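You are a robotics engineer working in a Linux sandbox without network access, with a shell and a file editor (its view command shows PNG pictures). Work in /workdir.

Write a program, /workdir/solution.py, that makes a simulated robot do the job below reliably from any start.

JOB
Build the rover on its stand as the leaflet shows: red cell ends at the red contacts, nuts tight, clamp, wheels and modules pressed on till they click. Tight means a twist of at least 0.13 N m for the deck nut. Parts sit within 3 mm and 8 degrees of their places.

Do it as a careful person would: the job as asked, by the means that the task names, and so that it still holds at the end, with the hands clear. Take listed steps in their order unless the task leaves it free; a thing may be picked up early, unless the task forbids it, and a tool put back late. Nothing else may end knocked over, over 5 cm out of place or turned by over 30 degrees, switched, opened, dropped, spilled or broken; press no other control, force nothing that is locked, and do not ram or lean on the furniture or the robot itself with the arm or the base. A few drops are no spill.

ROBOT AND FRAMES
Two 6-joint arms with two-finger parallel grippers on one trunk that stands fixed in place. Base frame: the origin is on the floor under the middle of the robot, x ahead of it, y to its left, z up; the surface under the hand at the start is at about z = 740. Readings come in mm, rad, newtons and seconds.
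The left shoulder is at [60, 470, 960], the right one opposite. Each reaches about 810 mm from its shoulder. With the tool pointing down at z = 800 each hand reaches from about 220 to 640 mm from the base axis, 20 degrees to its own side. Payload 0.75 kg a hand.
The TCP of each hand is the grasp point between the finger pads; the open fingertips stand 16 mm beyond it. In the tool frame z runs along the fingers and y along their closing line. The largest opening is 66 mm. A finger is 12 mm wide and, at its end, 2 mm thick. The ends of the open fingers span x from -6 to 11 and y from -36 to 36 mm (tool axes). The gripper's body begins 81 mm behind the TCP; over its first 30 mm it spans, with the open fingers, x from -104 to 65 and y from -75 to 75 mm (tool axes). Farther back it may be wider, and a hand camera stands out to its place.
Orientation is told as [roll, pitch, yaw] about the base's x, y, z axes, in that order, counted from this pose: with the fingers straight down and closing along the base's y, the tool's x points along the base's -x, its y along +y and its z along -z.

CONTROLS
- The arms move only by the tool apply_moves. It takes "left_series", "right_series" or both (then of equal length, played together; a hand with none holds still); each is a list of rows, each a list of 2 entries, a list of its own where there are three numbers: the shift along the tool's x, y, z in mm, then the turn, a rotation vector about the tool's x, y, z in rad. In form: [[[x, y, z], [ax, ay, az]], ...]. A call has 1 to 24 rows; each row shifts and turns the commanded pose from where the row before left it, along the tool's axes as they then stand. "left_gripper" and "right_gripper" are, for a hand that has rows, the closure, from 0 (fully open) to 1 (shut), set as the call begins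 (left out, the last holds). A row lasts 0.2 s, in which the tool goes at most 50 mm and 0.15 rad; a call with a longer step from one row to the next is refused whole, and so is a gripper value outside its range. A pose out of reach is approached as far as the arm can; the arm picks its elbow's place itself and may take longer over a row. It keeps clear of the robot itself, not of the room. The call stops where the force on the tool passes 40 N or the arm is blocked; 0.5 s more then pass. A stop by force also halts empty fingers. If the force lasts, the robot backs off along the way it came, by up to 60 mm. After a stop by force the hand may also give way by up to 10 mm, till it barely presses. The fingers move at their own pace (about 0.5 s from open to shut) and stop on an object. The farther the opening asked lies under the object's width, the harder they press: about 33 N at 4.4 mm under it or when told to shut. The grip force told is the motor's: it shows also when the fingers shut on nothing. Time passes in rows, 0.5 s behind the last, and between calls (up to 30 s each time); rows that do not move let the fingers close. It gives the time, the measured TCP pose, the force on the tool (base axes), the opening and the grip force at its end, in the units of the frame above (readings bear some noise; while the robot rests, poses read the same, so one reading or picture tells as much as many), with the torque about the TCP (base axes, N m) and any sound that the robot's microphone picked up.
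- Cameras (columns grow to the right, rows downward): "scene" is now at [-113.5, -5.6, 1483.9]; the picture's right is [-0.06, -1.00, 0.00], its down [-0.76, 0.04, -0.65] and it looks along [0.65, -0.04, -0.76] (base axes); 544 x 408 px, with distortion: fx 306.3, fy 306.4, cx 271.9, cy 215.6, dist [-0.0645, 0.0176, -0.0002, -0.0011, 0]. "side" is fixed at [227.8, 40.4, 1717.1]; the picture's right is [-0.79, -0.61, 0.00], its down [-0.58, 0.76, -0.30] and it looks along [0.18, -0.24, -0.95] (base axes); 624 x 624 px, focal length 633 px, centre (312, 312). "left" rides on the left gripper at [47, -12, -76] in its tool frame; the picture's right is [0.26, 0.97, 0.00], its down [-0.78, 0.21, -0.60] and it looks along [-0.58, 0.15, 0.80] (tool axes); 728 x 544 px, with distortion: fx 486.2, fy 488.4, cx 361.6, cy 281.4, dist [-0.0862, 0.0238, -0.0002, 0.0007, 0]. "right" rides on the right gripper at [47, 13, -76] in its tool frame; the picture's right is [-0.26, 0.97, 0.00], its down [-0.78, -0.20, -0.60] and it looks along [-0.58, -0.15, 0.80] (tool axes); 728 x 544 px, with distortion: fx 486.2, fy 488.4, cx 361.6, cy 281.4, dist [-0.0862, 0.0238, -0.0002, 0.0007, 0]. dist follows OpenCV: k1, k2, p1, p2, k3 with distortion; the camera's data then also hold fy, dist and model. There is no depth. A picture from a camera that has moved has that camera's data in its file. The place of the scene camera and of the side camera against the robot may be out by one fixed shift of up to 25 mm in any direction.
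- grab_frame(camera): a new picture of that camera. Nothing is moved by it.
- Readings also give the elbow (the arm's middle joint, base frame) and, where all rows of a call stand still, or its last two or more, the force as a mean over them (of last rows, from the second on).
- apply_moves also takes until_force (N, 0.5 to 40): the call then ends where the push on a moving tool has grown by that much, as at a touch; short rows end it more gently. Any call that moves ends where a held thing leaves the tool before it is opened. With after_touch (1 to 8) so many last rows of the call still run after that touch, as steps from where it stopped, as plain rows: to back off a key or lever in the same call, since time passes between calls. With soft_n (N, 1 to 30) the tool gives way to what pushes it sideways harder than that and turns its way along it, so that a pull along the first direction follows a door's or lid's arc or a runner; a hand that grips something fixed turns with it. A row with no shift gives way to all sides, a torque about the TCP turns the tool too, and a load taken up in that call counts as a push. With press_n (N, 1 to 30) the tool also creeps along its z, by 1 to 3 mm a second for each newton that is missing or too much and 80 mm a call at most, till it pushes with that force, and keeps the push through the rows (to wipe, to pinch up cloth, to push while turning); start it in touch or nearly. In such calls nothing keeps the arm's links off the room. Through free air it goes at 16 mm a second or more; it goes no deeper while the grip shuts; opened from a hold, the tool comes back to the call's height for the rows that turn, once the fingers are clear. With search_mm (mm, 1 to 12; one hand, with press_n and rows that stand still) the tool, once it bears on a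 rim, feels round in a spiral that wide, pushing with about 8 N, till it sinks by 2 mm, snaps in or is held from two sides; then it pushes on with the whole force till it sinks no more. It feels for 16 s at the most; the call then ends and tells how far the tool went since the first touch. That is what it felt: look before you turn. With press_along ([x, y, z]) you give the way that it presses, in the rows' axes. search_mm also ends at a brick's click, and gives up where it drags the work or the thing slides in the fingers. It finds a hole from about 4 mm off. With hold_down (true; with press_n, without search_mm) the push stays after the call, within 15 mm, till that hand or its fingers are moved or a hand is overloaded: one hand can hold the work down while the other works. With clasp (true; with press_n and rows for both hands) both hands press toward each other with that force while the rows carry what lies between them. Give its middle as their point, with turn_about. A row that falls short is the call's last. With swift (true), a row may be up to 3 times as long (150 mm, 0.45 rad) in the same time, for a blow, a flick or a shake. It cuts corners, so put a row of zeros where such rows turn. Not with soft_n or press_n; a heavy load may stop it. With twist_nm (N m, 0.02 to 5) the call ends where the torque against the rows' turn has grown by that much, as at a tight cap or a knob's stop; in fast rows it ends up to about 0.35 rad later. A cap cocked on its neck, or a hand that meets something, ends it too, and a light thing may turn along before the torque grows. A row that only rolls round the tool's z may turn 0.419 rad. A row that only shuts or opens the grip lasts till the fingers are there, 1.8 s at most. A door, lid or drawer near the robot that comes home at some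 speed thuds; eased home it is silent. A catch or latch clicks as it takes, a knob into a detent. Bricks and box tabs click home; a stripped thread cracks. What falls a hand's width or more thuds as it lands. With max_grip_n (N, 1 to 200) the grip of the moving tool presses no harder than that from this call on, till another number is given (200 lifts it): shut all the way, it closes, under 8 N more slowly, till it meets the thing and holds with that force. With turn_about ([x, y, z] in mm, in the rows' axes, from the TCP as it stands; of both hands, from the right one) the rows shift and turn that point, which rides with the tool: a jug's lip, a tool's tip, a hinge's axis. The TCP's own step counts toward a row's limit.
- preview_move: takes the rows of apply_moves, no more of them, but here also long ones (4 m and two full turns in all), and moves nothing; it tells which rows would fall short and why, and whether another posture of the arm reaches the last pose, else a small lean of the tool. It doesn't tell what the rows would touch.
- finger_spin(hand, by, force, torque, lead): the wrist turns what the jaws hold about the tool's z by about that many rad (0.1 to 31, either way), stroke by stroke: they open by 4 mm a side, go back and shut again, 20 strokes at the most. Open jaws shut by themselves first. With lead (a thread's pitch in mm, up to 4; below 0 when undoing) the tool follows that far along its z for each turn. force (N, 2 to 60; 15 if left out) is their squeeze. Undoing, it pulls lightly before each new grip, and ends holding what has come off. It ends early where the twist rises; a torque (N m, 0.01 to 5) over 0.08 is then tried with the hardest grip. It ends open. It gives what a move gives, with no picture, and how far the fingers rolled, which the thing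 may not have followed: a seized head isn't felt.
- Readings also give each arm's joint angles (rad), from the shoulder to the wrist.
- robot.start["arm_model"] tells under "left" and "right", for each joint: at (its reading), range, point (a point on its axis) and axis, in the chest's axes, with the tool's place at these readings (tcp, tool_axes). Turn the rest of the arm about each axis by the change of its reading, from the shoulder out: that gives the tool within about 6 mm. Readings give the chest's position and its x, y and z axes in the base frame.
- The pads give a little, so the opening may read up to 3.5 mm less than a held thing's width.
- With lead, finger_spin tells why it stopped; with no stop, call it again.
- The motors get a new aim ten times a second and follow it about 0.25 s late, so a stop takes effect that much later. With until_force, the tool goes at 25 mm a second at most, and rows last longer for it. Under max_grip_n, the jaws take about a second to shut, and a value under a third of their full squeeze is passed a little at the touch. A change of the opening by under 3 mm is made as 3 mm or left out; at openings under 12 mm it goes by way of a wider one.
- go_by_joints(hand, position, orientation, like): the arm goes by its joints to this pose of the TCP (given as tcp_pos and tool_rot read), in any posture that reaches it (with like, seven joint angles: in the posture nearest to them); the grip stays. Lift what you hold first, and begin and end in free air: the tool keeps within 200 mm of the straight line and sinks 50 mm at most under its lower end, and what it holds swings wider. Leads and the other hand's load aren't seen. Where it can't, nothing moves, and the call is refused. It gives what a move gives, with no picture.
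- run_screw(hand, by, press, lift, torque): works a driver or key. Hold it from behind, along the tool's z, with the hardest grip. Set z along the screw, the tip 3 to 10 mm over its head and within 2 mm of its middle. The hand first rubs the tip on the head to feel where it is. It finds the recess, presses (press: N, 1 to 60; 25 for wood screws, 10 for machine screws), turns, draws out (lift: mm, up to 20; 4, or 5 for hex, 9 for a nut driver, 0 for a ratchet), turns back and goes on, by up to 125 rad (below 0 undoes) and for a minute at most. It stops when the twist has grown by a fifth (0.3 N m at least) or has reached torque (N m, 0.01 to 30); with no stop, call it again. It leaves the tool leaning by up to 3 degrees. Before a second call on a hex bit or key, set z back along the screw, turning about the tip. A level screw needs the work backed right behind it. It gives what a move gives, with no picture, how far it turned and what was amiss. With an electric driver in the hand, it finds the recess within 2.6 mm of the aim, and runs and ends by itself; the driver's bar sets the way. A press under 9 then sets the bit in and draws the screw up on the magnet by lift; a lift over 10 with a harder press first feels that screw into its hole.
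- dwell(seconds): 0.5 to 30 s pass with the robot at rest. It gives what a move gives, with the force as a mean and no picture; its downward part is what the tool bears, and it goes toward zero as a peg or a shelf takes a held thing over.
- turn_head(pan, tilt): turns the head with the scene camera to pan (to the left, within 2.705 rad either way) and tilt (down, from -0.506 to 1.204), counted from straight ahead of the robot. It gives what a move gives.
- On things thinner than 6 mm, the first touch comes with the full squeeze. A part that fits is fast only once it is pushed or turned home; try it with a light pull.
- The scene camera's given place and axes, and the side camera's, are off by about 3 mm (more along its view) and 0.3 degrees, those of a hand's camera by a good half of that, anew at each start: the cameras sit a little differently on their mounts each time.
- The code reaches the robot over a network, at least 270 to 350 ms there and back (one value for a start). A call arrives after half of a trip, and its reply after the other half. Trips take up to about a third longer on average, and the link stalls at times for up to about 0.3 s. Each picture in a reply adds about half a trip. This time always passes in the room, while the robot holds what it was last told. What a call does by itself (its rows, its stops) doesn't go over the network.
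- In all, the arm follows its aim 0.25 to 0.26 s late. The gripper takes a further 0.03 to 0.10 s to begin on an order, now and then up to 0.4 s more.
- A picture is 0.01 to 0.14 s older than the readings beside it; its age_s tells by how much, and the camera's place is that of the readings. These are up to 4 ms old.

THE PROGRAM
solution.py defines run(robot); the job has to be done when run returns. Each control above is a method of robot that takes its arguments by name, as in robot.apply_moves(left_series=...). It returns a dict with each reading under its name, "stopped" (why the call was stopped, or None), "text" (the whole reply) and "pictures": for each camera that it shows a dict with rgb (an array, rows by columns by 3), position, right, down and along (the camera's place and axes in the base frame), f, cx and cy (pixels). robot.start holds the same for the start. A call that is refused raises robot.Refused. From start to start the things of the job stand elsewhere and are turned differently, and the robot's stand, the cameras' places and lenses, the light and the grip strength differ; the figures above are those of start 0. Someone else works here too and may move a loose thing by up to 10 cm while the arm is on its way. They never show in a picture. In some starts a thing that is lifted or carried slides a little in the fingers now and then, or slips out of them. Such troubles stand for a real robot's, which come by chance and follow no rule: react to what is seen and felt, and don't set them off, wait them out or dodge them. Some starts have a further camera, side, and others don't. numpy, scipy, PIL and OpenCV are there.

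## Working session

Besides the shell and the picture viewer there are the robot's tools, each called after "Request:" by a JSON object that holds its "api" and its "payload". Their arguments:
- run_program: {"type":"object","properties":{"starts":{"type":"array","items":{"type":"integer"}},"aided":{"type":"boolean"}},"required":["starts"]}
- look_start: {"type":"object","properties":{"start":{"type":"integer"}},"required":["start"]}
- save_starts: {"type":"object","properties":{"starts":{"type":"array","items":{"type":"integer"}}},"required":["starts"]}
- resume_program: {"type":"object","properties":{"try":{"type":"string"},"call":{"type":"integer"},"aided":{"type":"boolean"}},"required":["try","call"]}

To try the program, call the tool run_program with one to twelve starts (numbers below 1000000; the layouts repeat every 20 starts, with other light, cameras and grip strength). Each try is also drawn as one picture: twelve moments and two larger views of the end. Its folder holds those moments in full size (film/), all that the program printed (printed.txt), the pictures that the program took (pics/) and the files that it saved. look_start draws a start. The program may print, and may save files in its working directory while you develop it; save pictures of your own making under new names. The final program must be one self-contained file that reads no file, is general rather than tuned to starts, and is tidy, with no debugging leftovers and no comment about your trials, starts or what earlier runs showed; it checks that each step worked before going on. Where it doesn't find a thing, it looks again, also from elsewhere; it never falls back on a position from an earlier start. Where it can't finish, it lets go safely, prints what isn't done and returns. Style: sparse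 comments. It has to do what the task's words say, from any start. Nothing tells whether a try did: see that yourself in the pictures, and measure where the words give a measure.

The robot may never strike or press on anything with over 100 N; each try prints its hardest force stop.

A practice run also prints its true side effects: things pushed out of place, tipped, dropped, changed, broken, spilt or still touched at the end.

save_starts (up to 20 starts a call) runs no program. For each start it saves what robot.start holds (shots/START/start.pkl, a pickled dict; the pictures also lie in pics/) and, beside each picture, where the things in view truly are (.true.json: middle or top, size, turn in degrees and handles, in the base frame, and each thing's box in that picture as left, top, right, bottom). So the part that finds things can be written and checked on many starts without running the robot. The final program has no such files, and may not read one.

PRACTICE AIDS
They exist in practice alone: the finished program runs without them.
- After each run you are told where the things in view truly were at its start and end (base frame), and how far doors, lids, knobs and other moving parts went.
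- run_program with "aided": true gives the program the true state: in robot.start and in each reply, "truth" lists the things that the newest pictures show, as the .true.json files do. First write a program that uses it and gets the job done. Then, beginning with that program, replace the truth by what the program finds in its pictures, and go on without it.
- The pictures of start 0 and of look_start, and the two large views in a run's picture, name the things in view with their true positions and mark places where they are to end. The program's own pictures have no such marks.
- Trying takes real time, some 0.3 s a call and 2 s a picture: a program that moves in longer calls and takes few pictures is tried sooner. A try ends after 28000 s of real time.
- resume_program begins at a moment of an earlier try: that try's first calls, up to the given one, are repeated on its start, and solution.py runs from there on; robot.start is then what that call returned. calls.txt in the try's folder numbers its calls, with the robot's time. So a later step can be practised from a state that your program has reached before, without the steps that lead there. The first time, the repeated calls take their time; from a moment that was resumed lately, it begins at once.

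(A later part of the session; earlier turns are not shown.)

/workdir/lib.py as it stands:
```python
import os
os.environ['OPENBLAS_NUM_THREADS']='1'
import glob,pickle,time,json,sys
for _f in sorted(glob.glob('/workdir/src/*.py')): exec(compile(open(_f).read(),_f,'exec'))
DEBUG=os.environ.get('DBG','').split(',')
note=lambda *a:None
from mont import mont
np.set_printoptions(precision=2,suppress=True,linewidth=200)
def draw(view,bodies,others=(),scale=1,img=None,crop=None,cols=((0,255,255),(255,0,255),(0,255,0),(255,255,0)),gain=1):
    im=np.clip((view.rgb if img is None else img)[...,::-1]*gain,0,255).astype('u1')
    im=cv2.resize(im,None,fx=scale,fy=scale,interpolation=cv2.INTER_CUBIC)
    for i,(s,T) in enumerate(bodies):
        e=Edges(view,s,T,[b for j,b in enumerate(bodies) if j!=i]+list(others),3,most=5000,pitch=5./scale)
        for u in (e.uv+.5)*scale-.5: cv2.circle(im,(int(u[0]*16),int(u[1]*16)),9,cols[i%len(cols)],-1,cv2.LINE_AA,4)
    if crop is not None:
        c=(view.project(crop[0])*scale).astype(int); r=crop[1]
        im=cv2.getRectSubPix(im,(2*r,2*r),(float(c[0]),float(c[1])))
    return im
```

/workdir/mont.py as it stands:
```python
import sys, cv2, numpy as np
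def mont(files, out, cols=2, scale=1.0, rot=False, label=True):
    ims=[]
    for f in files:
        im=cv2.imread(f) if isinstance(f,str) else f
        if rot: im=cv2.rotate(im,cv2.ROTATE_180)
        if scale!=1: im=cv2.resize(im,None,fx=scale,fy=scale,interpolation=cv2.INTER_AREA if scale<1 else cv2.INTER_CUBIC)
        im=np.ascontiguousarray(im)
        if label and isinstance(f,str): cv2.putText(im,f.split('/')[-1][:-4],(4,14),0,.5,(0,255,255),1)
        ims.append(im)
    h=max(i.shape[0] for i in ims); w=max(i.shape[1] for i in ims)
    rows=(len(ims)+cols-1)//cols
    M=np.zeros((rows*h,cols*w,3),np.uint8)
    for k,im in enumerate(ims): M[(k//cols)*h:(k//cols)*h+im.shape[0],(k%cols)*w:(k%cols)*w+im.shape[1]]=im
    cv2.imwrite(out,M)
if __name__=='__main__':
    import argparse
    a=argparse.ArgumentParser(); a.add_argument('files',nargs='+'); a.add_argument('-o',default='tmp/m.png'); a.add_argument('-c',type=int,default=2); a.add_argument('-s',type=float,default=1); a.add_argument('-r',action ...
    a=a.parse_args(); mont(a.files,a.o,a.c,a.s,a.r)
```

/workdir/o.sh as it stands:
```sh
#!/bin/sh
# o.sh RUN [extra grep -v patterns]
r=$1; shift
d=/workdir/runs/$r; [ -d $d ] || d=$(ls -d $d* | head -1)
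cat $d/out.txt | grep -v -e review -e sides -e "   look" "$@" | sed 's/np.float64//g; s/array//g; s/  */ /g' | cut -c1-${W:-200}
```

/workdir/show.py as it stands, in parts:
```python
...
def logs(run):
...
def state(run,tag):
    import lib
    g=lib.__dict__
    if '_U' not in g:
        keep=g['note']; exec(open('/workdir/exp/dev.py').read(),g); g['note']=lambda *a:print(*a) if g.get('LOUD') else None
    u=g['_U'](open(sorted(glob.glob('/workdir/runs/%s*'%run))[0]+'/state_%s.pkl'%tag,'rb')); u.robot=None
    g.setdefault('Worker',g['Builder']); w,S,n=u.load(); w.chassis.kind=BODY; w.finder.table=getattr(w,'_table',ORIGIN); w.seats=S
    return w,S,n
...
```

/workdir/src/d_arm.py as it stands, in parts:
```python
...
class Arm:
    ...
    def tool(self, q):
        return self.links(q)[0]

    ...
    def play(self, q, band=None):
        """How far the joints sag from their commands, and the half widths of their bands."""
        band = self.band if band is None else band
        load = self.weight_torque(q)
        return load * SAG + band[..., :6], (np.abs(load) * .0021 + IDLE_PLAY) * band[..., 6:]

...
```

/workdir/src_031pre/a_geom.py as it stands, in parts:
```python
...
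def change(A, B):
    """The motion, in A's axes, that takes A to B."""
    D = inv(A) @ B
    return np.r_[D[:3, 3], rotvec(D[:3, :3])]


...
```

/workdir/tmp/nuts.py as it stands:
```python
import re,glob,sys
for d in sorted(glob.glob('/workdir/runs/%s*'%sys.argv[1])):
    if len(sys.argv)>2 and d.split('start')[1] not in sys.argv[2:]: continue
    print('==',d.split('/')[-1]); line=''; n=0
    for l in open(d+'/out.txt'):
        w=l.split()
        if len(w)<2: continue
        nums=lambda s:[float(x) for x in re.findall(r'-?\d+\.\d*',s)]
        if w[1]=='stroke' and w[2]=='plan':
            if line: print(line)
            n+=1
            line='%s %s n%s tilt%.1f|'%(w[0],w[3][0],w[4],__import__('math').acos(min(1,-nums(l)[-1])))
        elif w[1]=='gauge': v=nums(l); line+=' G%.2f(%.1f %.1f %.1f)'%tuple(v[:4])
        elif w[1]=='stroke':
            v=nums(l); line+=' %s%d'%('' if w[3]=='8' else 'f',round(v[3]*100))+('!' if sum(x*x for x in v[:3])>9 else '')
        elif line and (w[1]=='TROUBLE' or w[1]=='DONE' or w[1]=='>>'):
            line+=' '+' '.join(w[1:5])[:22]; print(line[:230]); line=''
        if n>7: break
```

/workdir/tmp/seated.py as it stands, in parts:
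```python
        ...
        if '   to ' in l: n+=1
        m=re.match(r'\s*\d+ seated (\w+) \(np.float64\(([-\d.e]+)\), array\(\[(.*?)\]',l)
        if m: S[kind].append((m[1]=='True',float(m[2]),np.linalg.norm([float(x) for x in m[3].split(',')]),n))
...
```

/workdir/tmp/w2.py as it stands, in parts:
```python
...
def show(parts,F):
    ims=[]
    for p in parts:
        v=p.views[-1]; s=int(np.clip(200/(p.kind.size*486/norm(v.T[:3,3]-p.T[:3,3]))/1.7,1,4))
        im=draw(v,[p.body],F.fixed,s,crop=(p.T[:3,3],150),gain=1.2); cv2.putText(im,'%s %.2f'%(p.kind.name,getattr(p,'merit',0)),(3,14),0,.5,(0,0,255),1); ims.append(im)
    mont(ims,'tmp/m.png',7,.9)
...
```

```bash
cd /workdir && cat > tmp/q3.py <<'E'
from lib import *
import show,sys
for run in sys.argv[1:]:
  print(run)
  for t in ['s']+list(range(0,20,1)):
    try: w,S,n=show.state(run,t)
    except Exception as e: continue
    out=[]
    for h in w.hands:
        a=h.arm; sag=a.play(a.q,np.repeat([0.,1],6))[0]
        d=change(a.tool(a.q-sag),a.aim); R=a.aim[:3,:3]
        out+=[(a.band[:6]*1e3).round().astype(int),np.r_[R@d[:3],R@d[3:]*1e3].round().astype(int)]
    print(t,n,*out)
E
./py tmp/q3.py 034_start202 034_start217; grep -c go_by runs/034*/calls.txt
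```

```text
034_start202
s 65 [0 0 0 0 0 0] [ -1  -1   4  -7 -11   5] [0 0 0 0 0 0] [-1 -1  1  5 -3 -5]
0 97 [0 0 0 0 0 0] [0 1 0 3 0 1] [-1  4 -6  1  7 -2] [  2   2   9   5 -13   3]
1 162 [ 0  2  7  3 -6 -2] [-1  1  0 -1  1  3] [ 1  1 -1 -1 -4 -1] [ 1  2 10 10 -9 -1]
2 307 [ 0  2  7  3 -6 -2] [-1  1 -1  1  2  1] [ 1  3 -4 -3  3  0] [  1   1  11   6 -16  -4]
3 345 [ 0  2  7  3 -6 -2] [-1  1 -1  1  2  1] [ 0  4 -7 -4  8  4] [  2  -1  10   5 -18  -4]
4 387 [-1  3 -2  0  5 -1] [  1   0  10 -10 -12   4] [ 0  4 -7 -4  8  4] [-1  0 -1  0 -1  1]
5 449 [ 0 -1  6  2 -2  8] [-1  0  0  0 -2  2] [-1  2 -3 -2  6 -1] [  0   1   9  10 -11  -6]
6 540 [ 1 -2  3 -3  2  7] [-1  0  2 -3 -4  1] [ 1  0  1 -1 -1 -2] [  2   3  11  15 -17  -3]
7 575 [ 1 -2  3 -3  2  7] [-1  0  2 -3 -4  1] [ 0  1 -2  4  2 -7] [  1   2  10   5 -12  -2]
8 635 [ 1 -2  3 -3  2  7] [-1  0  2 -3 -4  1] [ 0  1 -4 -4  6  2] [  2   2  10  11 -14   4]
9 666 [ 1 -2  3 -3  2  7] [-1  0  2 -3 -4  1] [-1 -3  2  4 -3 -2] [  1   1   6   3 -11  -2]
10 700 [ 1 -2  3 -3  2  7] [-1  0  2 -3 -4  1] [ 0  2 -8  1 12  1] [  1   0   9   6 -10  -1]
11 735 [ 2  4 -7 -7  8  5] [ -2   1  12  -6 -10   4] [ 0  2 -8  1 12  1] [ 0 -1 -1 -1 -1 -1]
12 883 [ 2  4 -7 -7  8  5] [-1  1  1  2 -3  0] [-1  3 -7 -2  7  0] [-2 -1 -9 -9  8 -5]
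13 1020 [ 2  4 -7 -7  8  5] [-1  1  1  2 -3  0] [ 1 -3 -6 -5  7  4] [ 1 -2 -9 -5 -1 -2]
14 1143 [ 2  4 -7 -7  8  5] [-1  1  1  2 -3  0] [ 1  5 -6  1  8 -4] [ 0  0 -5 -2  9 -6]
15 1290 [ 2  4 -7 -7  8  5] [-1  1  1  2 -3  0] [  1   2  -3  -1   4 -20] [  0   0  -7  -2   7 -26]
16 1350 [  2   6 -16 -10   8   9] [-2  1  2 -1 -7  3] [ -2   0   2   9 -12 -32] [  1  -2  10  15  -6 -30]
17 1509 [  1 -20   2  -3  -8   1] [-1  0  1  2  0 -2] [  2  -8  12 -12 -20  -6] [  4  -2   8  14  -4 -35]
18 1550 [  1 -20   2  -3  -8   1] [ 0  0  0  2  2 -2] [-1 -1 -1  4  0 -6] [  2   1   9   5 -12   3]
19 1608 [  1 -20   2  -3  -8   1] [ 0 -1  0  2  2 -2] [-1  1  2  3 -3 -1] [  2   3  11  10 -15   4]
034_start217
s 34 [0 0 0 0 0 0] [ 4  3 -1  1  2  4] [0 0 0 0 0 0] [-4  0 -1 -2 -3 -1]
0 71 [0 0 0 0 0 0] [-2  0 -1  0 -6 -5] [ 0  1  4  3 -5 -3] [  0   3   9  14 -16   3]
1 101 [0 0 0 0 0 0] [-2  0 -1  0 -5 -6] [ 0 -1  7  5 -2 -7] [-2  0  7  7 -4  4]
2 150 [0 0 0 0 0 0] [-2  0 -1  1 -4 -5] [-2  2  1  5  7  1] [ 1 -3  8  1 -8 -7]
3 193 [0 0 0 0 0 0] [-2  0 -1  1 -4 -5] [-1  2 -1  0  1 -3] [  1  -2   9   2 -17  -5]
4 232 [ 2  6  0 -9 -1  5] [ -1  -1   9  -6 -10  -2] [-1  2 -1  0  1 -3] [0 0 0 3 0 4]
5 266 [ 2  6  0 -9 -1  5] [-2 -2  1 -1 -3 -2] [ 1  5 -1  1  1 -1] [-1  2  1  7  2  4]
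6 327 [0 3 3 1 2 0] [ 0  2  0  0 -5 -5] [ 3  4 -3 -2  6  3] [  3   0   8  10 -10  -3]
7 361 [0 3 3 1 2 0] [ 0  2  0  1 -4 -5] [0 2 5 1 0 1] [-2  0  8  7 -5  1]
8 400 [0 3 3 1 2 0] [ 0  2  0  1 -4 -3] [ 1  0  6 -3  0  1] [-2  2  9 10 -4  3]
9 433 [0 3 3 1 2 0] [ 0  2  0  1 -4 -3] [ 1 -3  1 -2  2  0] [  3   3   9  14 -13   2]
10 466 [0 3 3 1 2 0] [ 0  2  0  1 -4 -3] [ 0 -4 -2 -2  4 -1] [-1  3 10 19 -7  2]
11 499 [ 0  0  9 -1 -8 -2] [ 1  2  9 -4 -9  3] [ 0 -4 -2 -2  4 -1] [ 2 -1  1  1 -4  0]
12 646 [ 0  0  9 -1 -8 -2] [-2  2 -1 -2  3 -2] [ 1  5  1 -1  0 20] [-3  1 -6  1  8 17]
13 823 [ 0  0  9 -1 -8 -2] [-2  2 -1 -2  3 -2] [  4   5  -3 -11   1  24] [  0   2  11  22 -11  17]
14 956 [ 0  0  9 -1 -8 -2] [-2  2 -1 -2  3 -2] [  9   6  -6 -15   5  42] [ 0 -1 -3  7  9 25]
15 1116 [ 0  0  9 -1 -8 -2] [-2  2 -1 -2  3 -2] [  4  15 -23  -9  17  38] [-2 -1 -2  7  3 30]
16 1187 [ 0 -3 -4  3  3 -6] [ 0 -1 -1  2 -1 -2] [  3   7 -23 -14  29  38] [-3 -2  7 12 -2 39]
17 1226 [ 0 -3 -4  3  3 -6] [ 0 -1 -1  2 -3 -1] [-2  0 -6  2  8 -3] [-1  1  8  5 -7  4]
18 1256 [ 0 -3 -4  3  3 -6] [ 0 -1 -1  2 -3 -1] [-1  1 -5  1  5 -4] [  2  -1   8   4 -14  -2]
19 1344 [ 0 -3 -4  3  3 -6] [ 0 -1 -1  1 -3  0] [ 0  4  2  0  2 -2] [-1  0 -5 -4 10  0]
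runs/034_start201/calls.txt:3
runs/034_start202/calls.txt:5
runs/034_start203/calls.txt:2
runs/034_start205/calls.txt:2
runs/034_start209/calls.txt:3
runs/034_start210/calls.txt:3
runs/034_start211/calls.txt:2
runs/034_start212/calls.txt:2
runs/034_start216/calls.txt:2
runs/034_start217/calls.txt:3
runs/034_start218/calls.txt:4
runs/034_start219/calls.txt:3
```

```bash
cd /workdir && grep -n "TROUBLE" runs/034_start{219,218,210,212,201}/out.txt | cut -c1-160; W=190 ./o.sh 034_start218 | awk '$1>=1560' | head -70
```

```text
runs/034_start219/out.txt:280:319 TROUBLE stopped in row 5 (right hand): the held thing left the tool; the commanded pose is now the measured one
runs/034_start219/out.txt:282:325 TROUBLE the spacer was not where it should be
runs/034_start219/out.txt:386:451 TROUBLE the spacer was not where it should be
runs/034_start219/out.txt:591:816 TROUBLE the nut lay otherwise
runs/034_start219/out.txt:597:821 TROUBLE the nut lay otherwise
runs/034_start219/out.txt:720:1088 TROUBLE the nut was not where it should be
runs/034_start219/out.txt:829:1309 TROUBLE the nut was not where it should be
runs/034_start219/out.txt:930:1512 TROUBLE the nut was not where it should be
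runs/034_start218/out.txt:160:278 TROUBLE the motor was not where it should be
runs/034_start218/out.txt:1048:1671 TROUBLE stopped in row 4 (left hand): the force on the tool passed its limit at 48 N (the readings are from after the stop);
runs/034_start210/out.txt:150:249 TROUBLE the motor was not where it should be
runs/034_start212/out.txt:474:611 TROUBLE the fingers came off the nut
runs/034_start201/out.txt:69:103 TROUBLE the motor was not where it should be
runs/034_start201/out.txt:120:159 TROUBLE the clamp lay otherwise
runs/034_start201/out.txt:699:1232 TROUBLE stopped in row 4 (left hand): the held thing left the tool; the commanded pose is now the measured one
1560 to 2.4 2.1 3.40 [0.85 0.02 0. ] [-0.5 -1.5 1. ]
1561 load 191 0.51 0.52 [-0.27 0.02 -0.15 0.57 2.88 -0.95] [-0.28 0.02 -0.15 1.17 4.47 -1.79]
1562 to 0.3 0.0 3.32 [ 0.83 -0.02 0. ] [-4. -5.7 0.7]
1563 to 0.3 4.7 1.21 [1.06 0.88 0. ] [-2.1 -2.3 7.3]
1564 to -0.3 4.7 1.25 [1.11 0.99 0. ] [-3.1 -3.9 6.5]
1565 to -0.3 9.4 1.02 [1.3 1.07 0. ] [-3.3 -2. 13. ]
1566 to -0.3 14.1 0.91 [1.41 1.29 0. ] [-3.1 -2. 14.8]
1567 to -0.3 18.8 0.93 [1.58 1.22 0. ] [-3.3 -3.3 15.8]
1568 >> apply_moves None ['heard: snap']
1568 to -0.3 23.6 -0.30 [1.42 0.84 0. ] [-0.7 1.4 19.6]
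1569 seated True ((-0.20157283479318266), ([1.45, 1.1 , 0. ])) [-4.8 -5.4 4.4]
1573 inspect (159, (0.4), ([ 0.02, 0. , -0.1 , 0.13, 3.39, 9.06])) (141, (0.45), ([ 0.05, 0.1 , -1.34, 16.83, 2.32, 11.64]))
1573 DONE range sensor
1573 == saved 19 call 1573 real 2445 cpu 206
1573 offset 102.86861169391216 centres [(-0.41397470486519916), (0.22724989981406574)]
1598 push 0 [6.5 5. ] [102.85 4.53 101.46 4.74] 18.4 [-4. 1.2 -1.4] 0.015 7.8
1599 push 0 [8. 5.] [102.69 4.53 101.44 4.77] 18.3 [-6.3 3.3 3.9] 0.018 7.8
1600 push 0 [9.42 5. ] [102.67 4.57 101.33 4.75] 18.3 [-8.4 3.5 -3. ] 0.021 7.8
1601 push 0 [10.91 5. ] [102.67 4.57 101.34 4.76] 18.3 [-9.8 2.7 -1.6] 0.026 7.8
1602 push 0 [12.41 5. ] [102.65 4.66 101.32 4.75] 18.3 [-13.3 4.6 2.8] 0.027 7.8
1603 push 0 [13.9 5. ] [ 99.91 4.74 100.95 5.23] 18.4 [-11.2 3.8 -2.5] 0.027 8.0
1604 push 1 [13.9 6.23] [ 99.84 4.74 100.97 5.05] 17.7 [-6.9 -1.1 -0.8] 0.016 15.8
1605 push 1 [13.9 7.73] [ 99.15 4.74 100.39 4.84] 17.6 [-5.9 -0.5 1.4] 0.017 16.0
1606 push 1 [13.9 8.94] [ 99.08 4.74 100.31 4.84] 17.6 [-11.6 -2.4 -1.3] 0.023 15.8
1607 push 1 [13.9 10.4] [ 98.98 4.76 100.24 4.85] 17.6 [-11.6 -2.7 -1.1] 0.027 15.8
1608 push 1 [13.9 11.86] [97.74 4.84 98.01 4.82] 17.9 [-11.6 -2. -0.7] 0.022 16.0
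1609 push 1 [13.9 12.25] [96.61 4.09 93.14 4.28] 18.1 [ -4.1 0.1 -12. ] 0.023 16.0
1610 push 0 [12.9 12.25] [91.99 5.02 91.58 5.49] 18.8 [ -2.2 -0.3 -12.6] 0.024 8.3
1611 push 0 [12.09 12.25] [86.73 5.74 91.2 6.62] 19.4 [ -0.4 -1. -14. ] 0.023 8.5
1612 push 1 [12.09 11.25] [86.29 5.39 88.82 5.9 ] 18.8 [-6.1 -0.8 -8.4] 0.021 16.0
1613 push 1 [12.09 11.56] [85.92 4.98 84.58 5.39] 19.0 [ -4.5 0.5 -12. ] 0.023 16.1
1614 push 0 [11.09 11.56] [82.56 4.94 83.68 5.92] 19.7 [ -2.6 0.3 -13.4] 0.021 8.5
1615 push 1 [11.09 10.56] [81.85 4.78 81.83 5.45] 19.3 [-5.4 -0.6 -9.9] 0.022 16.1
1616 push 0 [10.55 10.56] [79.38 5.33 79.57 6.21] 20.1 [ -3.1 0.2 -10.9] 0.020 8.7
1617 push 1 [10.55 10. ] [78.88 4.8 76.28 5.22] 20.2 [ -0.9 0.9 -11.7] 0.019 16.1
1618 push 0 [10.57 10. ] [75.59 5.51 75.66 6.5 ] 20.5 [ -1.2 -0.1 -12.9] 0.021 9.0
1619 push 1 [10.57 9.55] [74.72 4.57 72.21 5.19] 20.8 [ -0.7 0.5 -11.3] 0.019 16.2
1620 push 0 [9.99 9.55] [71.76 5.06 71.7 6.04] 20.9 [ -0.9 -2. -13.7] 0.019 9.0
1621 push 0 [10.01 9.55] [68.42 5.47 71.43 6.78] 21.3 [ -0.7 -0.5 -12.8] 0.019 9.1
1622 push 1 [10.01 8.93] [68.32 4.82 68.63 6.16] 20.8 [-2.4 0.3 -8.2] 0.019 16.2
1623 push 1 [10.01 9.04] [68.1 4.54 67.23 5.85] 20.8 [-5.2 0.2 -6.2] 0.020 16.2
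1624 push 0 [9.68 9.04] [64.15 5.01 66.29 6.5 ] 21.7 [ 0.1 -2.4 -12.9] 0.019 9.2
1625 push 1 [9.68 9.36] [63.81 4.41 63.58 5.63] 21.3 [ -2. 1.5 -10. ] 0.019 16.2
1626 push 0 [9.03 9.36] [62.06 4.6 63.15 5.87] 21.9 [ -1.7 -1.1 -12.4] 0.018 9.2
1627 push 1 [9.03 9.29] [61.65 4.04 60.42 5.34] 21.9 [-1.9 1. -8.6] 0.019 16.4
1628 push 0 [9.46 9.29] [58.8 4.26 59.64 5.49] 22.3 [ -0.9 -1.7 -12.2] 0.018 9.4
1629 push 1 [9.46 9.04] [58.09 3.8 57.05 5.04] 22.3 [-3. -0.1 -9.4] 0.020 16.4
1630 push 0 [9.17 9.04] [54.69 3.88 56.39 5.55] 23.0 [ -0.1 -2.8 -13.4] 0.019 9.5
1631 push 1 [9.17 8.92] [54.45 3.72 53.64 5.07] 22.6 [-3.4 0.7 -9.9] 0.019 16.4
1632 push 0 [8.85 8.92] [53.05 3.94 53.34 5.26] 22.9 [ -0.4 -0.7 -12. ] 0.018 9.5
1633 push 1 [8.85 8.89] [52.8 3.58 51.04 4.91] 23.1 [-3.3 0.3 -8.6] 0.019 16.4
1634 push 0 [9.53 8.89] [49.35 3.83 50.43 5.33] 23.5 [ -0.6 -2. -13.3] 0.019 9.7
1635 push 1 [9.53 8.93] [49.3 3.62 48.24 4.98] 23.7 [-4. 0.8 -8.5] 0.018 16.4
1636 push 0 [9.28 8.93] [48.29 3.82 47.85 5.05] 23.7 [ -2.3 -0.8 -12.4] 0.019 9.7
1637 push 0 [10.27 8.93] [46.36 3.92 47.76 5.25] 24.1 [ -2.7 -1.5 -11.6] 0.021 9.7
1638 push 1 [10.27 9.1 ] [46.17 3.85 45.02 4.88] 24.4 [ -2.1 1.7 -11.4] 0.019 16.4
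1639 push 0 [10.71 9.1 ] [42.99 3.75 44.65 5.07] 24.9 [ -0.2 -1.2 -13. ] 0.020 9.8
1640 push 1 [10.71 9.04] [42.95 3.7 42.05 4.76] 25.0 [ -3.8 0.8 -10. ] 0.019 16.4
1641 push 0 [10.6 9.04] [40.21 3.71 41.67 5.14] 25.6 [ -1.3 -1.2 -12.1] 0.021 9.9
1642 >> apply_moves stopped in row 1 (right hand): the held thing left the tool; the commanded pose is now the measured one []
1657 hauled [34.87 2.77 0. 0. 0. -0.02] [34.47 2.24 0. 0. 0. -0.02]
1671 >> apply_moves stopped in row 4 (left hand): the force on the tool passed its limit at 48 N (the readings are from after the stop); the commanded pose is now the measured one []
1671 TROUBLE stopped in row 4 (left hand): the force on the tool passed its limit at 48 N (the readings are from after the stop); the commanded pose is now the measured one
1701 push 0 [6.5 5. ] [39.83 2.87 28.57 2.22] 19.4 [-11.3 3.7 -8.2] 0.016 7.8
1702 push 0 [7.92 5. ] [39.56 2.83 28.49 2.22] 19.4 [-11.2 3.9 -7.7] 0.019 7.8
1703 push 0 [9.28 5. ] [35.61 2.14 28.38 1.78] 20.2 [ -8.5 3.5 -13.5] 0.015 7.8
1704 push 0 [8.81 5. ] [33.12 1.69 28.35 1.8 ] 19.9 [ -8.6 2.2 -11.8] 0.017 7.8
1705 push 0 [9.06 5. ] [31.5 1.78 28.28 1.88] 19.8 [ -9.5 3.4 -11.8] 0.017 7.8
1706 push 0 [9.75 5. ] [28.56 1.69 28.1 1.98] 19.7 [ -9.7 2.3 -12.9] 0.017 8.0
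1707 push 0 [9.78 5. ] [24.74 1.35 27.89 1.93] 19.9 [ -9.1 2.1 -12.1] 0.016 8.1
```

```bash
cd /workdir && cat runs/034_start219/out.txt | sed 's/np.float64//g; s/array//g; s/  */ /g' | awk '($1>=1078 && $1<=1102) || ($1>=1300 && $1<=1320)|| ($1>=1505 && $1<=1520) || ($1>=808 && $1<=835) || ($1>=440 && $1<=455)' | cut -c1-190
```

```text
440 to 0.8 0.0 1.55 [ 0.05 -0.17 0. ] [-0.9 1.7 1.6]
441 to -0.3 0.0 -0.01 [-0.36 -0.64 0. ] [-1.8 -1.8 3. ]
443 look 75 0.87 273 0.50 [-0.47 -0.15 -0. 0. 0. 5.9 ]
443 mark 0 0.00 [0. 0. 0.]
443 load 44 0.54 0.55 [-0.02 0.06 -0.18 0.19 -0.52 0.07] [ 0.1 0.14 -0.63 0.87 -14.23 0.32]
443 seated False ((0.8581902993735575), ([0.54, 0.12, 0. ])) [-1.2 -1.7 -0.3]
447 look 400 0.87 363 0.58 [-0.46 -0.18 -0. 0. 0. 5.46]
447 inspect (54, (0.37), ([-0.45, 0.11, 0.02, -1.85, -3.16, -0. ])) (53, (0.38), ([-0.59, 0.09, 1.15, -7.92, -0.88, -0.05]))
447 DONE spacer
447 == saved 9 call 447 real 682 cpu 86
447 plan spacer
451 look 472 0.59 637 0.48 [-0.39 -0.25 -0. 0. 0. 5.56]
451 TROUBLE the spacer was not where it should be
451 plan spacer left True ((4.67284718705766), 0) 0.0 [ 0.09 -0.49 -0.87] [ 0.75 -0.43 -0.5 ] [-73.69 43.34 41.1 ] [14.64 0. 14.64]
454 look 900 0.60 559 0.44 [-0.43 -0.06 -0. 0. 0. 6.77]
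454 review spacer True 0.63 [-0.1 0.13 0.29 0.01 0. -0. ]
808 look 865 0.63 75 0.73 [-0.25 -0.52 0. 0. 0. 1.14]
810 look 0 0.00 233 0.46 [-0.56 -0.52 0. 0. 0. -5.2 ]
810 gauge 219 0.46 [ 0.41 -0.3 0.43]
810 DONE nut
810 == saved 13 call 810 real 1571 cpu 112
812 look 611 0.82 579 0.50 [ -0.71 -0.21 0. 0. 0. -10.71]
812 mark 24 0.33 [ 0.55 0.65 -0. ]
812 plan nut right True ((0.4292240321866373), 0) 0.0 [-0.05 0.46 -0.89] [-0.12 0.12 -0.98] [-73.67 -42.77 73.9 ] [ 4.99 0. 11.28]
815 look 377 0.56 0 0.00 [ -0.71 -0.21 0. 0. 0. -10.71]
815 review nut True 0.54 [ 1.37 -0.08 -0.25 -0.05 -0.24 -0. ]
816 TROUBLE the nut lay otherwise
818 look 634 0.82 567 0.49 [ -0.7 -0.25 0. 0. 0. -11.01]
818 mark 26 0.38 [ 0.16 0.05 -0. ]
818 plan nut right True ((0.30266073436722507), 0) 0.0 [-0.05 -0.29 -0.96] [-0.3 0.17 -0.94] [-73.52 -42.75 73.9 ] [ 6.52 0. 10.27]
820 look 900 0.71 0 0.00 [ -0.7 -0.25 0. 0. 0. -11.01]
820 review nut True 0.62 [ 0.42 -0.09 -0.15 -0.05 -0.32 -0. ]
821 TROUBLE the nut lay otherwise
823 look 555 0.87 900 0.50 [ -0.82 -0.23 0. 0. 0. -11.22]
823 mark 24 0.45 [-0.05 0.08 -0. ]
823 plan nut right True ((0.41175207156503224), 0) 0.0 [ 0. -0.15 -0.99] [ 0.35 -0.35 -0.87] [-73.7 -42.62 73.9 ] [-7.86 0. 9.01]
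825 look 900 0.73 0 0.00 [ -0.82 -0.23 0. 0. 0. -11.22]
825 review nut True 0.71 [ 0.07 -0.02 -0.14 0. 0.01 0. ]
827 look 723 0.76 0 0.00 [ -0.82 -0.23 0. 0. 0. -11.22]
827 review nut True 0.66 [ 0.05 0. 0. -0. -0. 0. ]
834 at grasp [-0.08 0.02 -1.51 0. 0. -0.01] [ 0.1 0.2 -0.3]
835 width 20.5 21.8
1080 look 548 0.80 492 0.61 [-0.37 -0.56 0. -0. 0. -2.9 ]
1082 look 595 0.68 0 0.00 [-0.37 -0.56 0. -0. 0. -2.9 ]
1084 look 596 0.58 0 0.00 [-0.37 -0.56 0. -0. 0. -2.9 ]
1086 look 900 0.60 0 0.00 [-0.37 -0.56 0. -0. 0. -2.9 ]
1088 look 568 0.69 0 0.00 [-0.37 -0.56 0. -0. 0. -2.9 ]
1088 TROUBLE the nut was not where it should be
1090 look 777 0.80 850 0.51 [-0.41 -0.67 0. -0. -0. -1.42]
1090 mark 26 0.45 [ 0.13 -0.37 -0. ]
1092 look 671 0.82 900 0.50 [-0.42 -0.64 0. -0. -0. -2.14]
1094 look 870 0.70 0 0.00 [-0.42 -0.64 0. -0. -0. -2.14]
1096 look 573 0.69 0 0.00 [-0.42 -0.64 0. -0. -0. -2.14]
1098 look 900 0.70 158 0.39 [-0.61 -0.6 0. -0. -0. -2.55]
1100 look 503 0.66 0 0.00 [-0.61 -0.6 0. -0. -0. -2.55]
1102 look 737 0.67 659 0.55 [-0.5 -0.79 0. -0. -0. -3.02]
1300 look 803 0.85 0 0.00 [-0.52 -0.53 0. -0. -0. -1.65]
1302 look 900 0.81 0 0.00 [-0.52 -0.53 0. -0. -0. -1.65]
1305 look 629 0.82 0 0.00 [-0.52 -0.53 0. -0. -0. -1.65]
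1307 look 154 0.76 0 0.00 [-0.52 -0.53 0. -0. -0. -1.65]
1309 look 418 0.74 206 0.27 [ 0.07 -1.08 0. -0. -0. 4.86]
1309 TROUBLE the nut was not where it should be
1311 look 500 0.85 900 0.50 [-0.57 -0.67 0. -0. -0. -0.19]
1311 mark 26 0.41 [-0.02 0.02 -0. ]
1313 look 566 0.73 900 0.52 [-0.62 -0.65 0. -0. 0. -1.22]
1315 look 900 0.82 0 0.00 [-0.62 -0.65 0. -0. 0. -1.22]
1317 look 744 0.82 26 0.21 [-0.62 -0.65 0. -0. 0. -1.22]
1319 look 428 0.81 590 0.40 [-0.82 -1. 0. -0. 0. -0.04]
1506 look 656 0.69 0 0.00 [-0.38 -0.54 0. -0. 0. -1.34]
1508 look 544 0.82 84 0.73 [-0.58 -0.63 0. -0. 0. -0.81]
1512 look 734 0.84 249 0.44 [-0.55 -0.89 0. -0. 0. -0.59]
1512 TROUBLE the nut was not where it should be
1514 look 770 0.87 826 0.53 [-0.5 -0.75 0. -0. 0. -0.4 ]
1514 mark 30 0.48 [ 0.01 -0.1 -0. ]
1514 plan nut left True ((0.5911340968777753), 0) 0.0 [ 0.05 -0.49 -0.87] [ 0.5 -0. -0.87] [-72.8 43.59 73.9 ] [-7.86 0. 9.01]
1517 look 657 0.85 13 0.67 [-0.5 -0.75 0. -0. 0. -0.4 ]
1517 review nut True 0.42 [-0.04 0.02 0.05 0.05 0.06 0. ]
1519 look 526 0.87 44 0.69 [-0.54 -0.68 0. -0. 0. -0.91]
1519 review nut True 0.50 [ 0.09 -0.05 -0.2 0. -0. 0. ]
```

```bash
cd /workdir && cat runs/034_start219/out.txt | sed 's/np.float64//g; s/array//g; s/  */ /g' | awk '($1>=835 && $1<=860) || ($1>=1030 && $1<=1130) || ($1>=1255 && $1<=1320)|| ($1>=1480 && $1<=1520) ' | grep -v -e stroke -e "  look" -e " look" | cut -c1-170; python3 tmp/nuts.py 034 | head -40
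```

```text
835 width 20.5 21.8
838 mark 0 0.00 [0. 0. 0.]
838 load 59 0.43 0.47 [0.73 0.23 0.32 0.21 1.7 0.12] [0.92 0.22 0.08 0.09 7.22 0.05]
840 to 8.0 0.0 7.68 [-0.45 -1.49 0. ] [0.7 0.8 1.9]
841 mark 0 0.00 [0. 0. 0.]
841 load 59 0.45 0.48 [0.75 0.22 0.35 0.03 1.91 0.02] [ 0.84 0.23 0.26 -0.28 27.4 -0.16]
842 to 5.5 0.0 3.92 [-1.36 -2.58 0. ] [-2.8 -6.1 0. ]
843 to 3.2 0.0 2.91 [-0.33 -0.87 0. ] [-3.8 -5. 0.2]
844 to 1.0 0.0 2.06 [-0.01 0.52 0. ] [0.7 0.5 1.5]
845 to -0.3 0.0 -0.12 [-0.66 -0.55 0. ] [-2.7 -5.4 1.8]
847 mark 0 0.00 [0. 0. 0.]
847 load 59 0.42 0.42 [1.06 0.15 0.58 0.15 1.35 0.09] [ 1. 0.1 0.88 -0.43 -1.51 -0.24]
847 seated False ((-0.31012423517950083), ([ 0.02, -0.14, 0. ])) [0.4 1.6 2.7]
851 inspect (93, (0.51), ([ 0.25, 0.13, -0.05, -1.75, 4.5 , 0. ])) (95, (0.58), ([ 0.18, 0.11, -0.06, -18.91, 44.64, -0.11]))
856 gauge 214 0.46 [-0.07 -0.05 0.24]
1088 TROUBLE the nut was not where it should be
1090 mark 26 0.45 [ 0.13 -0.37 -0. ]
1309 TROUBLE the nut was not where it should be
1311 mark 26 0.41 [-0.02 0.02 -0. ]
1512 TROUBLE the nut was not where it should be
1514 mark 30 0.48 [ 0.01 -0.1 -0. ]
1514 plan nut left True ((0.5911340968777753), 0) 0.0 [ 0.05 -0.49 -0.87] [ 0.5 -0. -0.87] [-72.8 43.59 73.9 ] [-7.86 0. 9.01]
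1517 review nut True 0.42 [-0.04 0.02 0.05 0.05 0.06 0. ]
1519 review nut True 0.50 [ 0.09 -0.05 -0.2 0. -0. 0. ]
== 034_start201
547 r n30 tilt0.2| G0.51(-1.2 0.4 0.2) 1 2 4 5 1 -1 3 4 2 2 2 -1 f8 f12 f18 f20 f17 f6 f8 f12 f10 f8 f9 f7 f9 f9 f9 f6 f8 f10 f9! f12 f6 f18! f8 f13 f15 G0.49(1.1 0.3 0.4) DONE nut
774 r n19 tilt0.5| G0.50(0.1 -0.3 0.3) -1 -3 -1 1 0 0 -1 0 5 8 0 -3 2 2 -7 4 3 -1 -5 f-6 f-1 f14 f24 f20 f10! f14 f11 G0.51(-0.2 -0.1 0.5) DONE nut
957 r n52 tilt0.0| G0.48(0.0 0.0 0.3) -2 1 3 0 3 5 6 f14 f18 f13 f16 f24! f21! f24! f22! G0.44(-0.0 -0.1 0.6) DONE nut
1090 l n52 tilt0.0| G0.55(0.0 0.1 0.1) 4 1 3 3 5 1 3 f13 f18 f17! f22 f23 f16 f19 f21! G0.47(0.0 -0.2 0.2) DONE nut
== 034_start202
768 r n19 tilt0.4| G0.50(0.7 1.2 0.3) 2 -4 -5! -2 -2 -2 -3 -5 0 0! 2 -3 -1 -6 2 1 -9 -3 -4 f4 f13 f13 f13 f18! f17 f20 f14 G0.49(0.0 0.0 0.4) DONE nut
911 r n15 tilt0.6| G0.48(0.4 -0.9 0.2) -8 -6 -1 -6 -3 -8 -9 -5 -6 -2 -7 -7 -6 -8 -1 -2 -4 -8 -8 -2 -6 -5 -4 6 f17 f12 f16 f13 f18 f15 f10 f12 G0.49(0.3 -0.2 0.5) DONE nut
1048 r n52 tilt0.0| G0.48(-0.0 0.1 0.3) 4 2 3 3 7 1 10! f15 f22 f23 f23 f31! f24 f24 f25 G0.46(0.2 0.1 0.4) DONE nut
1171 r n52 tilt0.0| G0.55(0.3 0.1 0.4) 2 0 2 3 -1 0 6 f3 f8 f5 f3 f1 f3 f-2 f1 f-1 f3! f7 f12 f26! f25 f26 G0.53(-0.1 -0.3 0.5) DONE nut
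== 034_start203
== 034_start205
492 r n22 tilt0.7| G0.46(-0.2 0.6 0.2) 6 6 10 3 5 8 -1 10 4 4 2 2 4 7 2 9 f10 f28 f20 f20 f23 f27 f24 f24 G0.46(1.6 -0.3 0.3) DONE nut
760 r n15 tilt0.6| G0.45(0.1 -0.0 0.1) -9 -2 -1 -3 -2 -2 -2 -8 -1 -4 -2 0 -7 0 -8 0 -6 -5 -3 -1 -4 -3 -4 -1 f3 f10 f10 f21 f13 f17 f17 f16 G0.45(-0.0 -0.1 0.4) DONE nut
912 r n52 tilt0.0| G0.47(-0.0 0.0 0.3) 3 2 4 0 2 0 7! f17 f19! f19! f32! f27! f25! f29! f29! G0.45(0.0 -0.0 0.5) DONE nut
== 034_start209
477 r n52 tilt0.0| G0.43(-0.1 -0.1 0.2) 1 2 4 0 4 2 5 f20 f13 f13 f13 f8 f8 f8 f7 f16 f13 f12 f14 f16 f12 f15 f17 f16 G0.44(0.0 0.1 0.5) DONE nut
629 r n52 tilt0.0| G0.48(-0.1 -0.0 0.3) 4 3 4 0 2 2 7! f17 f13 f12 f12 f16 f16 f14 f19 G0.45(0.1 0.1 0.5) DONE nut
800 r n53 tilt0.0| G0.46(0.0 0.0 0.4) 0 2 8 2 4 -1 8 f12 f23 f18 f28 f23 f19 f24 f17 G0.45(0.1 -0.1 0.6) DONE nut
918 r n52 tilt0.0| G0.57(-0.1 -0.1 0.4) 4 6 1 2 1 2 5 f13 f17 f20 f18 f19 f23 f20 f20 G0.54(0.1 -0.0 0.4) DONE nut
== 034_start210
666 r n17 tilt0.5| G0.50(0.1 0.7 0.2) 0 3 6 -2 -3 2 -4 -4 1 -8 -4 -4 -4 -3 2 -5 -5 -5 -10 0 -1 f-6 f-7 f-9 f2 f17 f16 f16 f12 G0.51(0.3 0.7 0.5) DONE nut
804 l n18 tilt0.6| G0.50(0.1 -0.0 0.5) -6 -12 -1 -2 -6 -2 -2 -4 -2 -1 -3 3 -1 -6 2 -6 -2 -4 0 -6 f-8 f-6 f-3 f-3 f3 f13 f22 f18! G0.49(0.1 0.3 0.6) DONE nut
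920 r n52 tilt0.0| G0.54(-0.5 0.2 0.2) 1 2 6 2 3 4 4 f13 f26 f20 f21 f22 f18 f25 f25 G0.51(0.1 -0.0 0.5) DONE nut
1071 l n52 tilt0.0| G0.56(0.3 0.2 0.2) 4 6 1 3 -1 1 -1! f9! f25 f20 f21 f17 f17 f16 f18 G0.53(-0.3 -0.2 0.4) DONE nut
== 034_start211
515 r n21 tilt0.4| G0.51(0.5 -0.1 0.3) 2 -5 -2 -4 3 0 2 2 3 2 1 -1 2 4 -1 0 4 f7 f3 f3 f6 f8 f18 f15! f14! f19 G0.50(0.1 0.4 0.3) DONE nut
673 l n23 tilt0.3| G0.50(0.0 -0.6 0.3) 3 -3 3 1 -1 -5 -5 0 -3 -8 0 0 1 6 3 2 f8 f22 f4 f10 f8 f7 f7 f12 f3 f6 f11 f13 f10 f14 f13 G0.48(-0.1 0.1 0.5) DONE nut
858 r n52 tilt0.0| G0.50(-0.1 0.1 0.3) 4 5 5 2 2 -2 14 f21! f22 f21 f18 f19 f21 f23 f20 G0.50(0.1 0.0 0.4) DONE nut
990 l n53 tilt0.0| G0.54(0.1 0.1 0.2) 5 6 1 3 1 4 5 f13 f17 f19 f25 f17 f22 f24 f22 G0.52(-0.0 -0.1 0.4) DONE nut
== 034_start212
567 r n19 tilt0.0| G0.45(0.2 0.1 0.1) 2 4 5 4 -1 5 2 1! TROUBLE the fingers ca
613 r n19 tilt0.0| G0.43(0.7 -0.2 -0.2) 5! 0! 0 2 5 4 3 3 5 6 17 4! f11 f15 f15 f19 f13 f17 f16 f17 G0.41(-0.6 -0.6 0.2) DONE nut
757 r n20 tilt0.5| G0.48(0.1 -0.4 0.3) 1 -1 4 3 2 5 3 0 -1 4 -1 6 1 0 -1 4 -4 -4 f5 f7 f24 f16 f23 f12 f12! f13! f12 f8 f9! f11 f10 f11 f-6 f0 f0 f2 f4 f1 f1 f7! f-4 f1! f5 f4! f4 f5 f5 f10 G0.49(0.3 0.1 0.3)
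978 r n20 tilt0.5| G0.48(-0.2 -0.1 0.5) f15! f5 f6 f5 f6 f7 f14 f7 G0.47(0.1 0.2 0.5) DONE nut
1055 r n52 tilt0.0| G0.43(-0.0 -0.0 0.2) 3 -2 4 2 -2 1 4 f12 f22 f23 f24 f18 f25 f20 f24 G0.44(-0.0 -0.0 0.5) DONE nut
1182 r n52 tilt0.0| G0.55(-0.2 -0.0 0.2) 2 6 3 5 -3! 5 4! f10 f29 f22 f16 f21 f18 f14 f19 G0.54(0.2 0.1 0.3) DONE nut
== 034_start216
525 r n18 tilt0.6| G0.45(-0.1 1.4 0.2) -7 -10 -8 -4 2 -5 -8 -2 -10 -2 -4 4 -1 -4 0 -2 -4 0 -8 -14 f-2 f9 f2 f7! f14! f8! f9! f12! G0.46(0.1 0.1 0.5) DONE nut
660 l n18 tilt0.5| G0.45(0.5 -0.1 0.2) -5 -6 2 -8 -4 -3! 4 3 1 -1 -4 -7 -2 -2 -7 -3 4 4 -6 -3 f-1 f-2 f10 f21 f16! f14 f9 f18 G0.44(-0.5 -0.3 0.2) DONE nut
```

```bash
cd /workdir && cat runs/034_start219/out.txt | sed 's/np.float64//g; s/array//g; s/  */ /g' | awk '($1>=856 && $1<=1530) ' | grep -v -e stroke -e " look" | cut -c1-170; cat runs/034_start219/printed.txt | head -40; cat > tmp/q4.py <<'E'
from lib import *
import show,sys
run=sys.argv[1]; L=show.logs(run); last=None
for c,r in L.items():
    n=[(T[:3,3].round().tolist(),round(T[2,2],2)) for k,T,s in r['parts'] if k==sys.argv[2] and not s]
    if n!=last: print(c,n)
    last=n
E
./py tmp/q4.py 034_start219 nut | tail -32
```

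```text
856 gauge 214 0.46 [-0.07 -0.05 0.24]
952 gauge 214 0.45 [ 0.1 -0.06 0.63]
952 DONE nut
952 == saved 14 call 952 real 1793 cpu 122
955 mark 30 0.46 [ 0.63 0.78 -0. ]
955 plan nut right True ((0.6504643441621873), 0) 0.0 [-0. -0.02 -1. ] [ 0.64 0. -0.77] [-72.94 45.32 73.9 ] [-8.96 0. 7.54]
958 review nut True 0.53 [ 0.76 -0.19 -0.43 -0. 0.02 0. ]
960 review nut True 0.66 [ 0.93 0.04 -0.64 -0.03 -0.03 -0. ]
965 at grasp [-0.33 0.19 -0.23 0.01 0. 0.01] [-3.5 -0.5 1.2]
966 width 20.3 21.8
969 mark 0 0.00 [0. 0. 0.]
969 load 69 0.52 0.58 [ 0.29 -0.25 -0.18 0.06 1.99 0.05] [ 0.93 -0.03 -1.47 -0.76 -47.89 -0.64]
971 to 8.0 0.0 9.52 [0.76 1.81 0. ] [-1.9 -4.7 0.3]
972 mark 0 0.00 [0. 0. 0.]
972 load 69 0.51 0.55 [ 0.26 -0.2 -0.09 0.06 4.27 0.05] [ 0.05 -0.24 0.4 -0.33 59.56 -0.29]
973 to 5.5 0.0 6.71 [1.47 0.99 0. ] [ 2.4 5.7 -1.3]
974 to 3.2 0.0 0.91 [-0.54 -0.05 0. ] [-1.6 -1.9 0.7]
975 to 1.0 0.0 0.62 [-0.55 -0.21 0. ] [-1.6 -2.9 1.3]
976 to -0.3 0.0 0.52 [-0.08 -0.28 0. ] [-0.9 0.3 0.2]
978 mark 0 0.00 [0. 0. 0.]
978 load 69 0.49 0.56 [ 0.13 -0.22 -0.26 0.13 2.74 0.11] [ 0.76 -0.04 -1.53 -0.42 -37.57 -0.36]
978 seated False ((0.44617843075606345), ([-1.09, 1.77, 0. ])) [-0.3 -0.5 -1.5]
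982 inspect (107, (0.01), ([-0.07, -0.02, -0.01, 0.04, -0.23, 0. ])) (108, (0.03), ([ 0.91, 4.45, 1.24, 4.97, 5.03, -0.03]))
984 inspect (96, (0.02), ([-0.05, 0.06, 0.01, -0.06, -0.18, 0. ])) (108, (0.07), ([ -1.42, 2.64, 0.52, -14.52, -11.47, 0.1 ]))
986 inspect (93, (0.01), ([ 0.03, 0.03, -0. , -0.04, 0.02, -0. ])) (92, (0.06), ([-0.54, 1.85, -0.1 , -6.7 , 1.76, -0. ]))
1088 TROUBLE the nut was not where it should be
1090 mark 26 0.45 [ 0.13 -0.37 -0. ]
1173 plan nut left True ((0.9929111588315614), 0) 0.0 [ 0.13 -0.48 -0.87] [-0.13 -0.48 -0.87] [-72.65 43.85 73.9 ] [-9.36 0. 11.61]
1176 review nut True 0.53 [-0.09 -0.03 -0.23 -0.01 0.06 -0. ]
1178 review nut True 0.46 [ 0.12 -0.07 -0.38 -0.01 0.01 -0. ]
1184 at grasp [ 0.27 0.48 0.42 -0. -0. -0. ] [-2.1 3.2 2.2]
1185 width 20.5 21.8
1188 mark 0 0.00 [0. 0. 0.]
1188 load 58 0.50 0.56 [-0.39 0.19 -0.2 -0.4 1.73 -0.23] [-0.58 0.24 0.1 -0.52 7.86 -0.29]
1190 to 8.0 0.0 7.78 [ 0.55 -0.54 0. ] [-3.3 3.1 0.5]
1191 mark 0 0.00 [0. 0. 0.]
1191 load 60 0.43 0.51 [-0.39 0.12 -0.22 -0.25 0.75 -0.14] [-0.41 0.13 -0.23 -0.35 8.33 -0.2 ]
1192 to 5.5 0.0 5.69 [ 0.45 -0.79 0. ] [-3.1 2.6 0.9]
1193 to 3.2 0.0 3.46 [ 0.2 -0.43 0. ] [-3.2 2.9 1.9]
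1194 to 1.0 0.0 0.72 [ 0.1 -0.5 0. ] [-3. 2.9 1.2]
1195 to -0.3 0.0 -1.13 [ 0.21 -0.7 0. ] [-3.6 3.5 1.2]
1197 mark 0 0.00 [0. 0. 0.]
1197 load 60 0.41 0.45 [-0.39 0.08 -0.2 -0.21 0.56 -0.12] [-0.56 0.13 0.07 -0.66 24.26 -0.39]
1197 seated False ((-0.8942687973177073), ([-0.16, -0.95, 0. ])) [-0.6 -0.3 0.4]
1201 inspect (93, (0.24), ([-0.38, 0.33, -0.03, -0.81, -0.01, 0. ])) (94, (0.54), ([ 0.01, 0.04, -6.57, -4.04, 76.4 , -0.34]))
1203 inspect (85, (0.3), ([ 0.62, 0.89, -0.14, -0.6 , 0.63, -0. ])) (71, (0.6), ([ 0.08, 0.14, -6.62, -9.24, 81.28, 0.12]))
1205 inspect (94, (0.26), ([ 0.11, -0.53, -0.04, 1.76, -0.16, 0. ])) (96, (0.44), ([ 0.17, 0.21, -7.8 , -56.24, 66.13, 1.92]))
1309 TROUBLE the nut was not where it should be
1311 mark 26 0.41 [-0.02 0.02 -0. ]
1398 plan nut right True ((0.8074263224406081), 0) 0.0 [-0. 0.34 -0.94] [ 0.33 0.09 -0.94] [-72.89 43.78 73.9 ] [ 7.55 0. 13.09]
1400 review nut True 0.31 [ 0.05 -0.04 -0.01 0. 0. 0. ]
1402 review nut True 0.33 [ 0.04 0.06 -0.07 -0. -0. -0. ]
1408 at grasp [-0.15 -0.67 -0.17 -0.01 0.01 -0.01] [-2.5 -2.7 -0.2]
1409 width 20.8 21.8
1413 mark 14 0.48 [-0.01 -0.04 -0. ]
1413 load 71 0.50 0.60 [ 0.16 0.02 0.48 -0.41 4.08 -0.14] [-0.07 -0.03 0.85 -0.58 45.4 -0.21]
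1415 to 8.0 0.0 8.30 [0.02 0.6 0. ] [-1.5 -3.6 -0.1]
1416 mark 0 0.00 [0. 0. 0.]
1416 load 70 0.50 0.60 [ 0.22 0.05 0.41 -0.32 4.42 -0.11] [-0.13 -0.05 0.96 -0.2 49.93 -0.07]
1417 to 5.5 0.0 7.46 [0.25 0.75 0. ] [1.8 2.9 0.1]
1418 to 3.2 0.0 4.07 [0.15 0.58 0. ] [1.7 1.8 0.9]
1419 to 1.0 0.0 2.33 [0.42 0.44 0. ] [1.6 1.6 1.7]
1420 to -0.3 0.0 -0.57 [-0.2 -0.28 0. ] [0.8 1.6 0.8]
1422 mark 0 0.00 [0. 0. 0.]
1422 load 71 0.48 0.59 [ 0.19 0.03 0.41 -0.38 5.03 -0.13] [-0.02 -0.02 0.7 -0.2 53.15 -0.07]
1422 seated False ((-0.8238671372057951), ([-0.26, 2.23, 0. ])) [-0.2 0.8 0.2]
1426 inspect (81, (0.02), ([ 0.15, 0.06, -0. , -0.11, 0.18, 0. ])) (84, (0.03), ([ -1.52, -3.31, -0.37, -11.27, 4.8 , 0. ]))
1428 inspect (108, (0.01), ([-0.01, -0.1 , 0.01, 0.14, 0.09, -0. ])) (108, (0.02), ([ 1.46, -1.5 , 0.72, 4.36, 3.29, -0. ]))
1430 inspect (93, (0.01), ([ 0.04, 0. , 0. , -0.02, 0.02, 0. ])) (92, (0.05), ([ 0.27, -2.34, -0.14, 6.4 , -2.75, -0.01]))
1512 TROUBLE the nut was not where it should be
1514 mark 30 0.48 [ 0.01 -0.1 -0. ]
1514 plan nut left True ((0.5911340968777753), 0) 0.0 [ 0.05 -0.49 -0.87] [ 0.5 -0. -0.87] [-72.8 43.59 73.9 ] [-7.86 0. 9.01]
1517 review nut True 0.42 [-0.04 0.02 0.05 0.05 0.06 0. ]
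1519 review nut True 0.50 [ 0.09 -0.05 -0.2 0. -0. 0. ]
1524 at grasp [ 0.56 -0.01 -0.49 -0.01 0. 0. ] [-2.1 2.5 1.8]
1525 width 20.5 21.8
1529 mark 0 0.00 [0. 0. 0.]
1529 load 57 0.52 0.56 [ 0.32 0.14 0.21 -0.02 1.3 -0.01] [ 0.31 0.14 0.25 0.23 32.08 0.14]
Once more: stopped in row 5 (right hand): the held thing left the tool; the commanded pose is now the measured one.
Once more: the spacer was not where it should be.
Once more: the spacer was not where it should be.
Once more: the nut lay otherwise.
Once more: the nut lay otherwise.
Once more: the nut was not where it should be.
Once more: the nut was not where it should be.
Once more: the nut was not where it should be.
8 []
40 [([-86.0, -207.0, 9.0], np.float64(1.0)), ([-82.0, -360.0, 4.0], np.float64(0.95)), ([9.0, -360.0, 4.0], np.float64(0.78)), ([-26.0, -208.0, 8.0], np.float64(1.0))]
544 [([-86.0, -207.0, 9.0], np.float64(1.0)), ([-82.0, -360.0, 4.0], np.float64(0.95)), ([9.0, -360.0, 4.0], np.float64(0.78))]
653 [([-82.0, -360.0, 4.0], np.float64(0.95)), ([9.0, -360.0, 4.0], np.float64(0.78))]
818 [([-82.0, -362.0, 3.0], np.float64(1.0)), ([9.0, -360.0, 4.0], np.float64(0.78))]
823 [([-82.0, -361.0, 3.0], np.float64(0.93)), ([9.0, -360.0, 4.0], np.float64(0.78))]
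838 [([9.0, -360.0, 4.0], np.float64(0.78))]
960 [([9.0, -360.0, 3.0], np.float64(0.77))]
969 []
1176 [([-80.0, 64.0, 7.0], np.float64(1.0))]
1178 [([-80.0, 64.0, 6.0], np.float64(1.0))]
1188 []
1400 [([-73.0, 44.0, 67.0], np.float64(1.0))]
1413 []
1514 [([-73.0, 69.0, 9.0], np.float64(1.0))]
1529 []
```

```bash
cd /workdir && ./py show.py 034_start219 1176 1178 1188 1201 -z 3 -r 220 -n -c 4 -g 1.6
```

```text
(no output)
```

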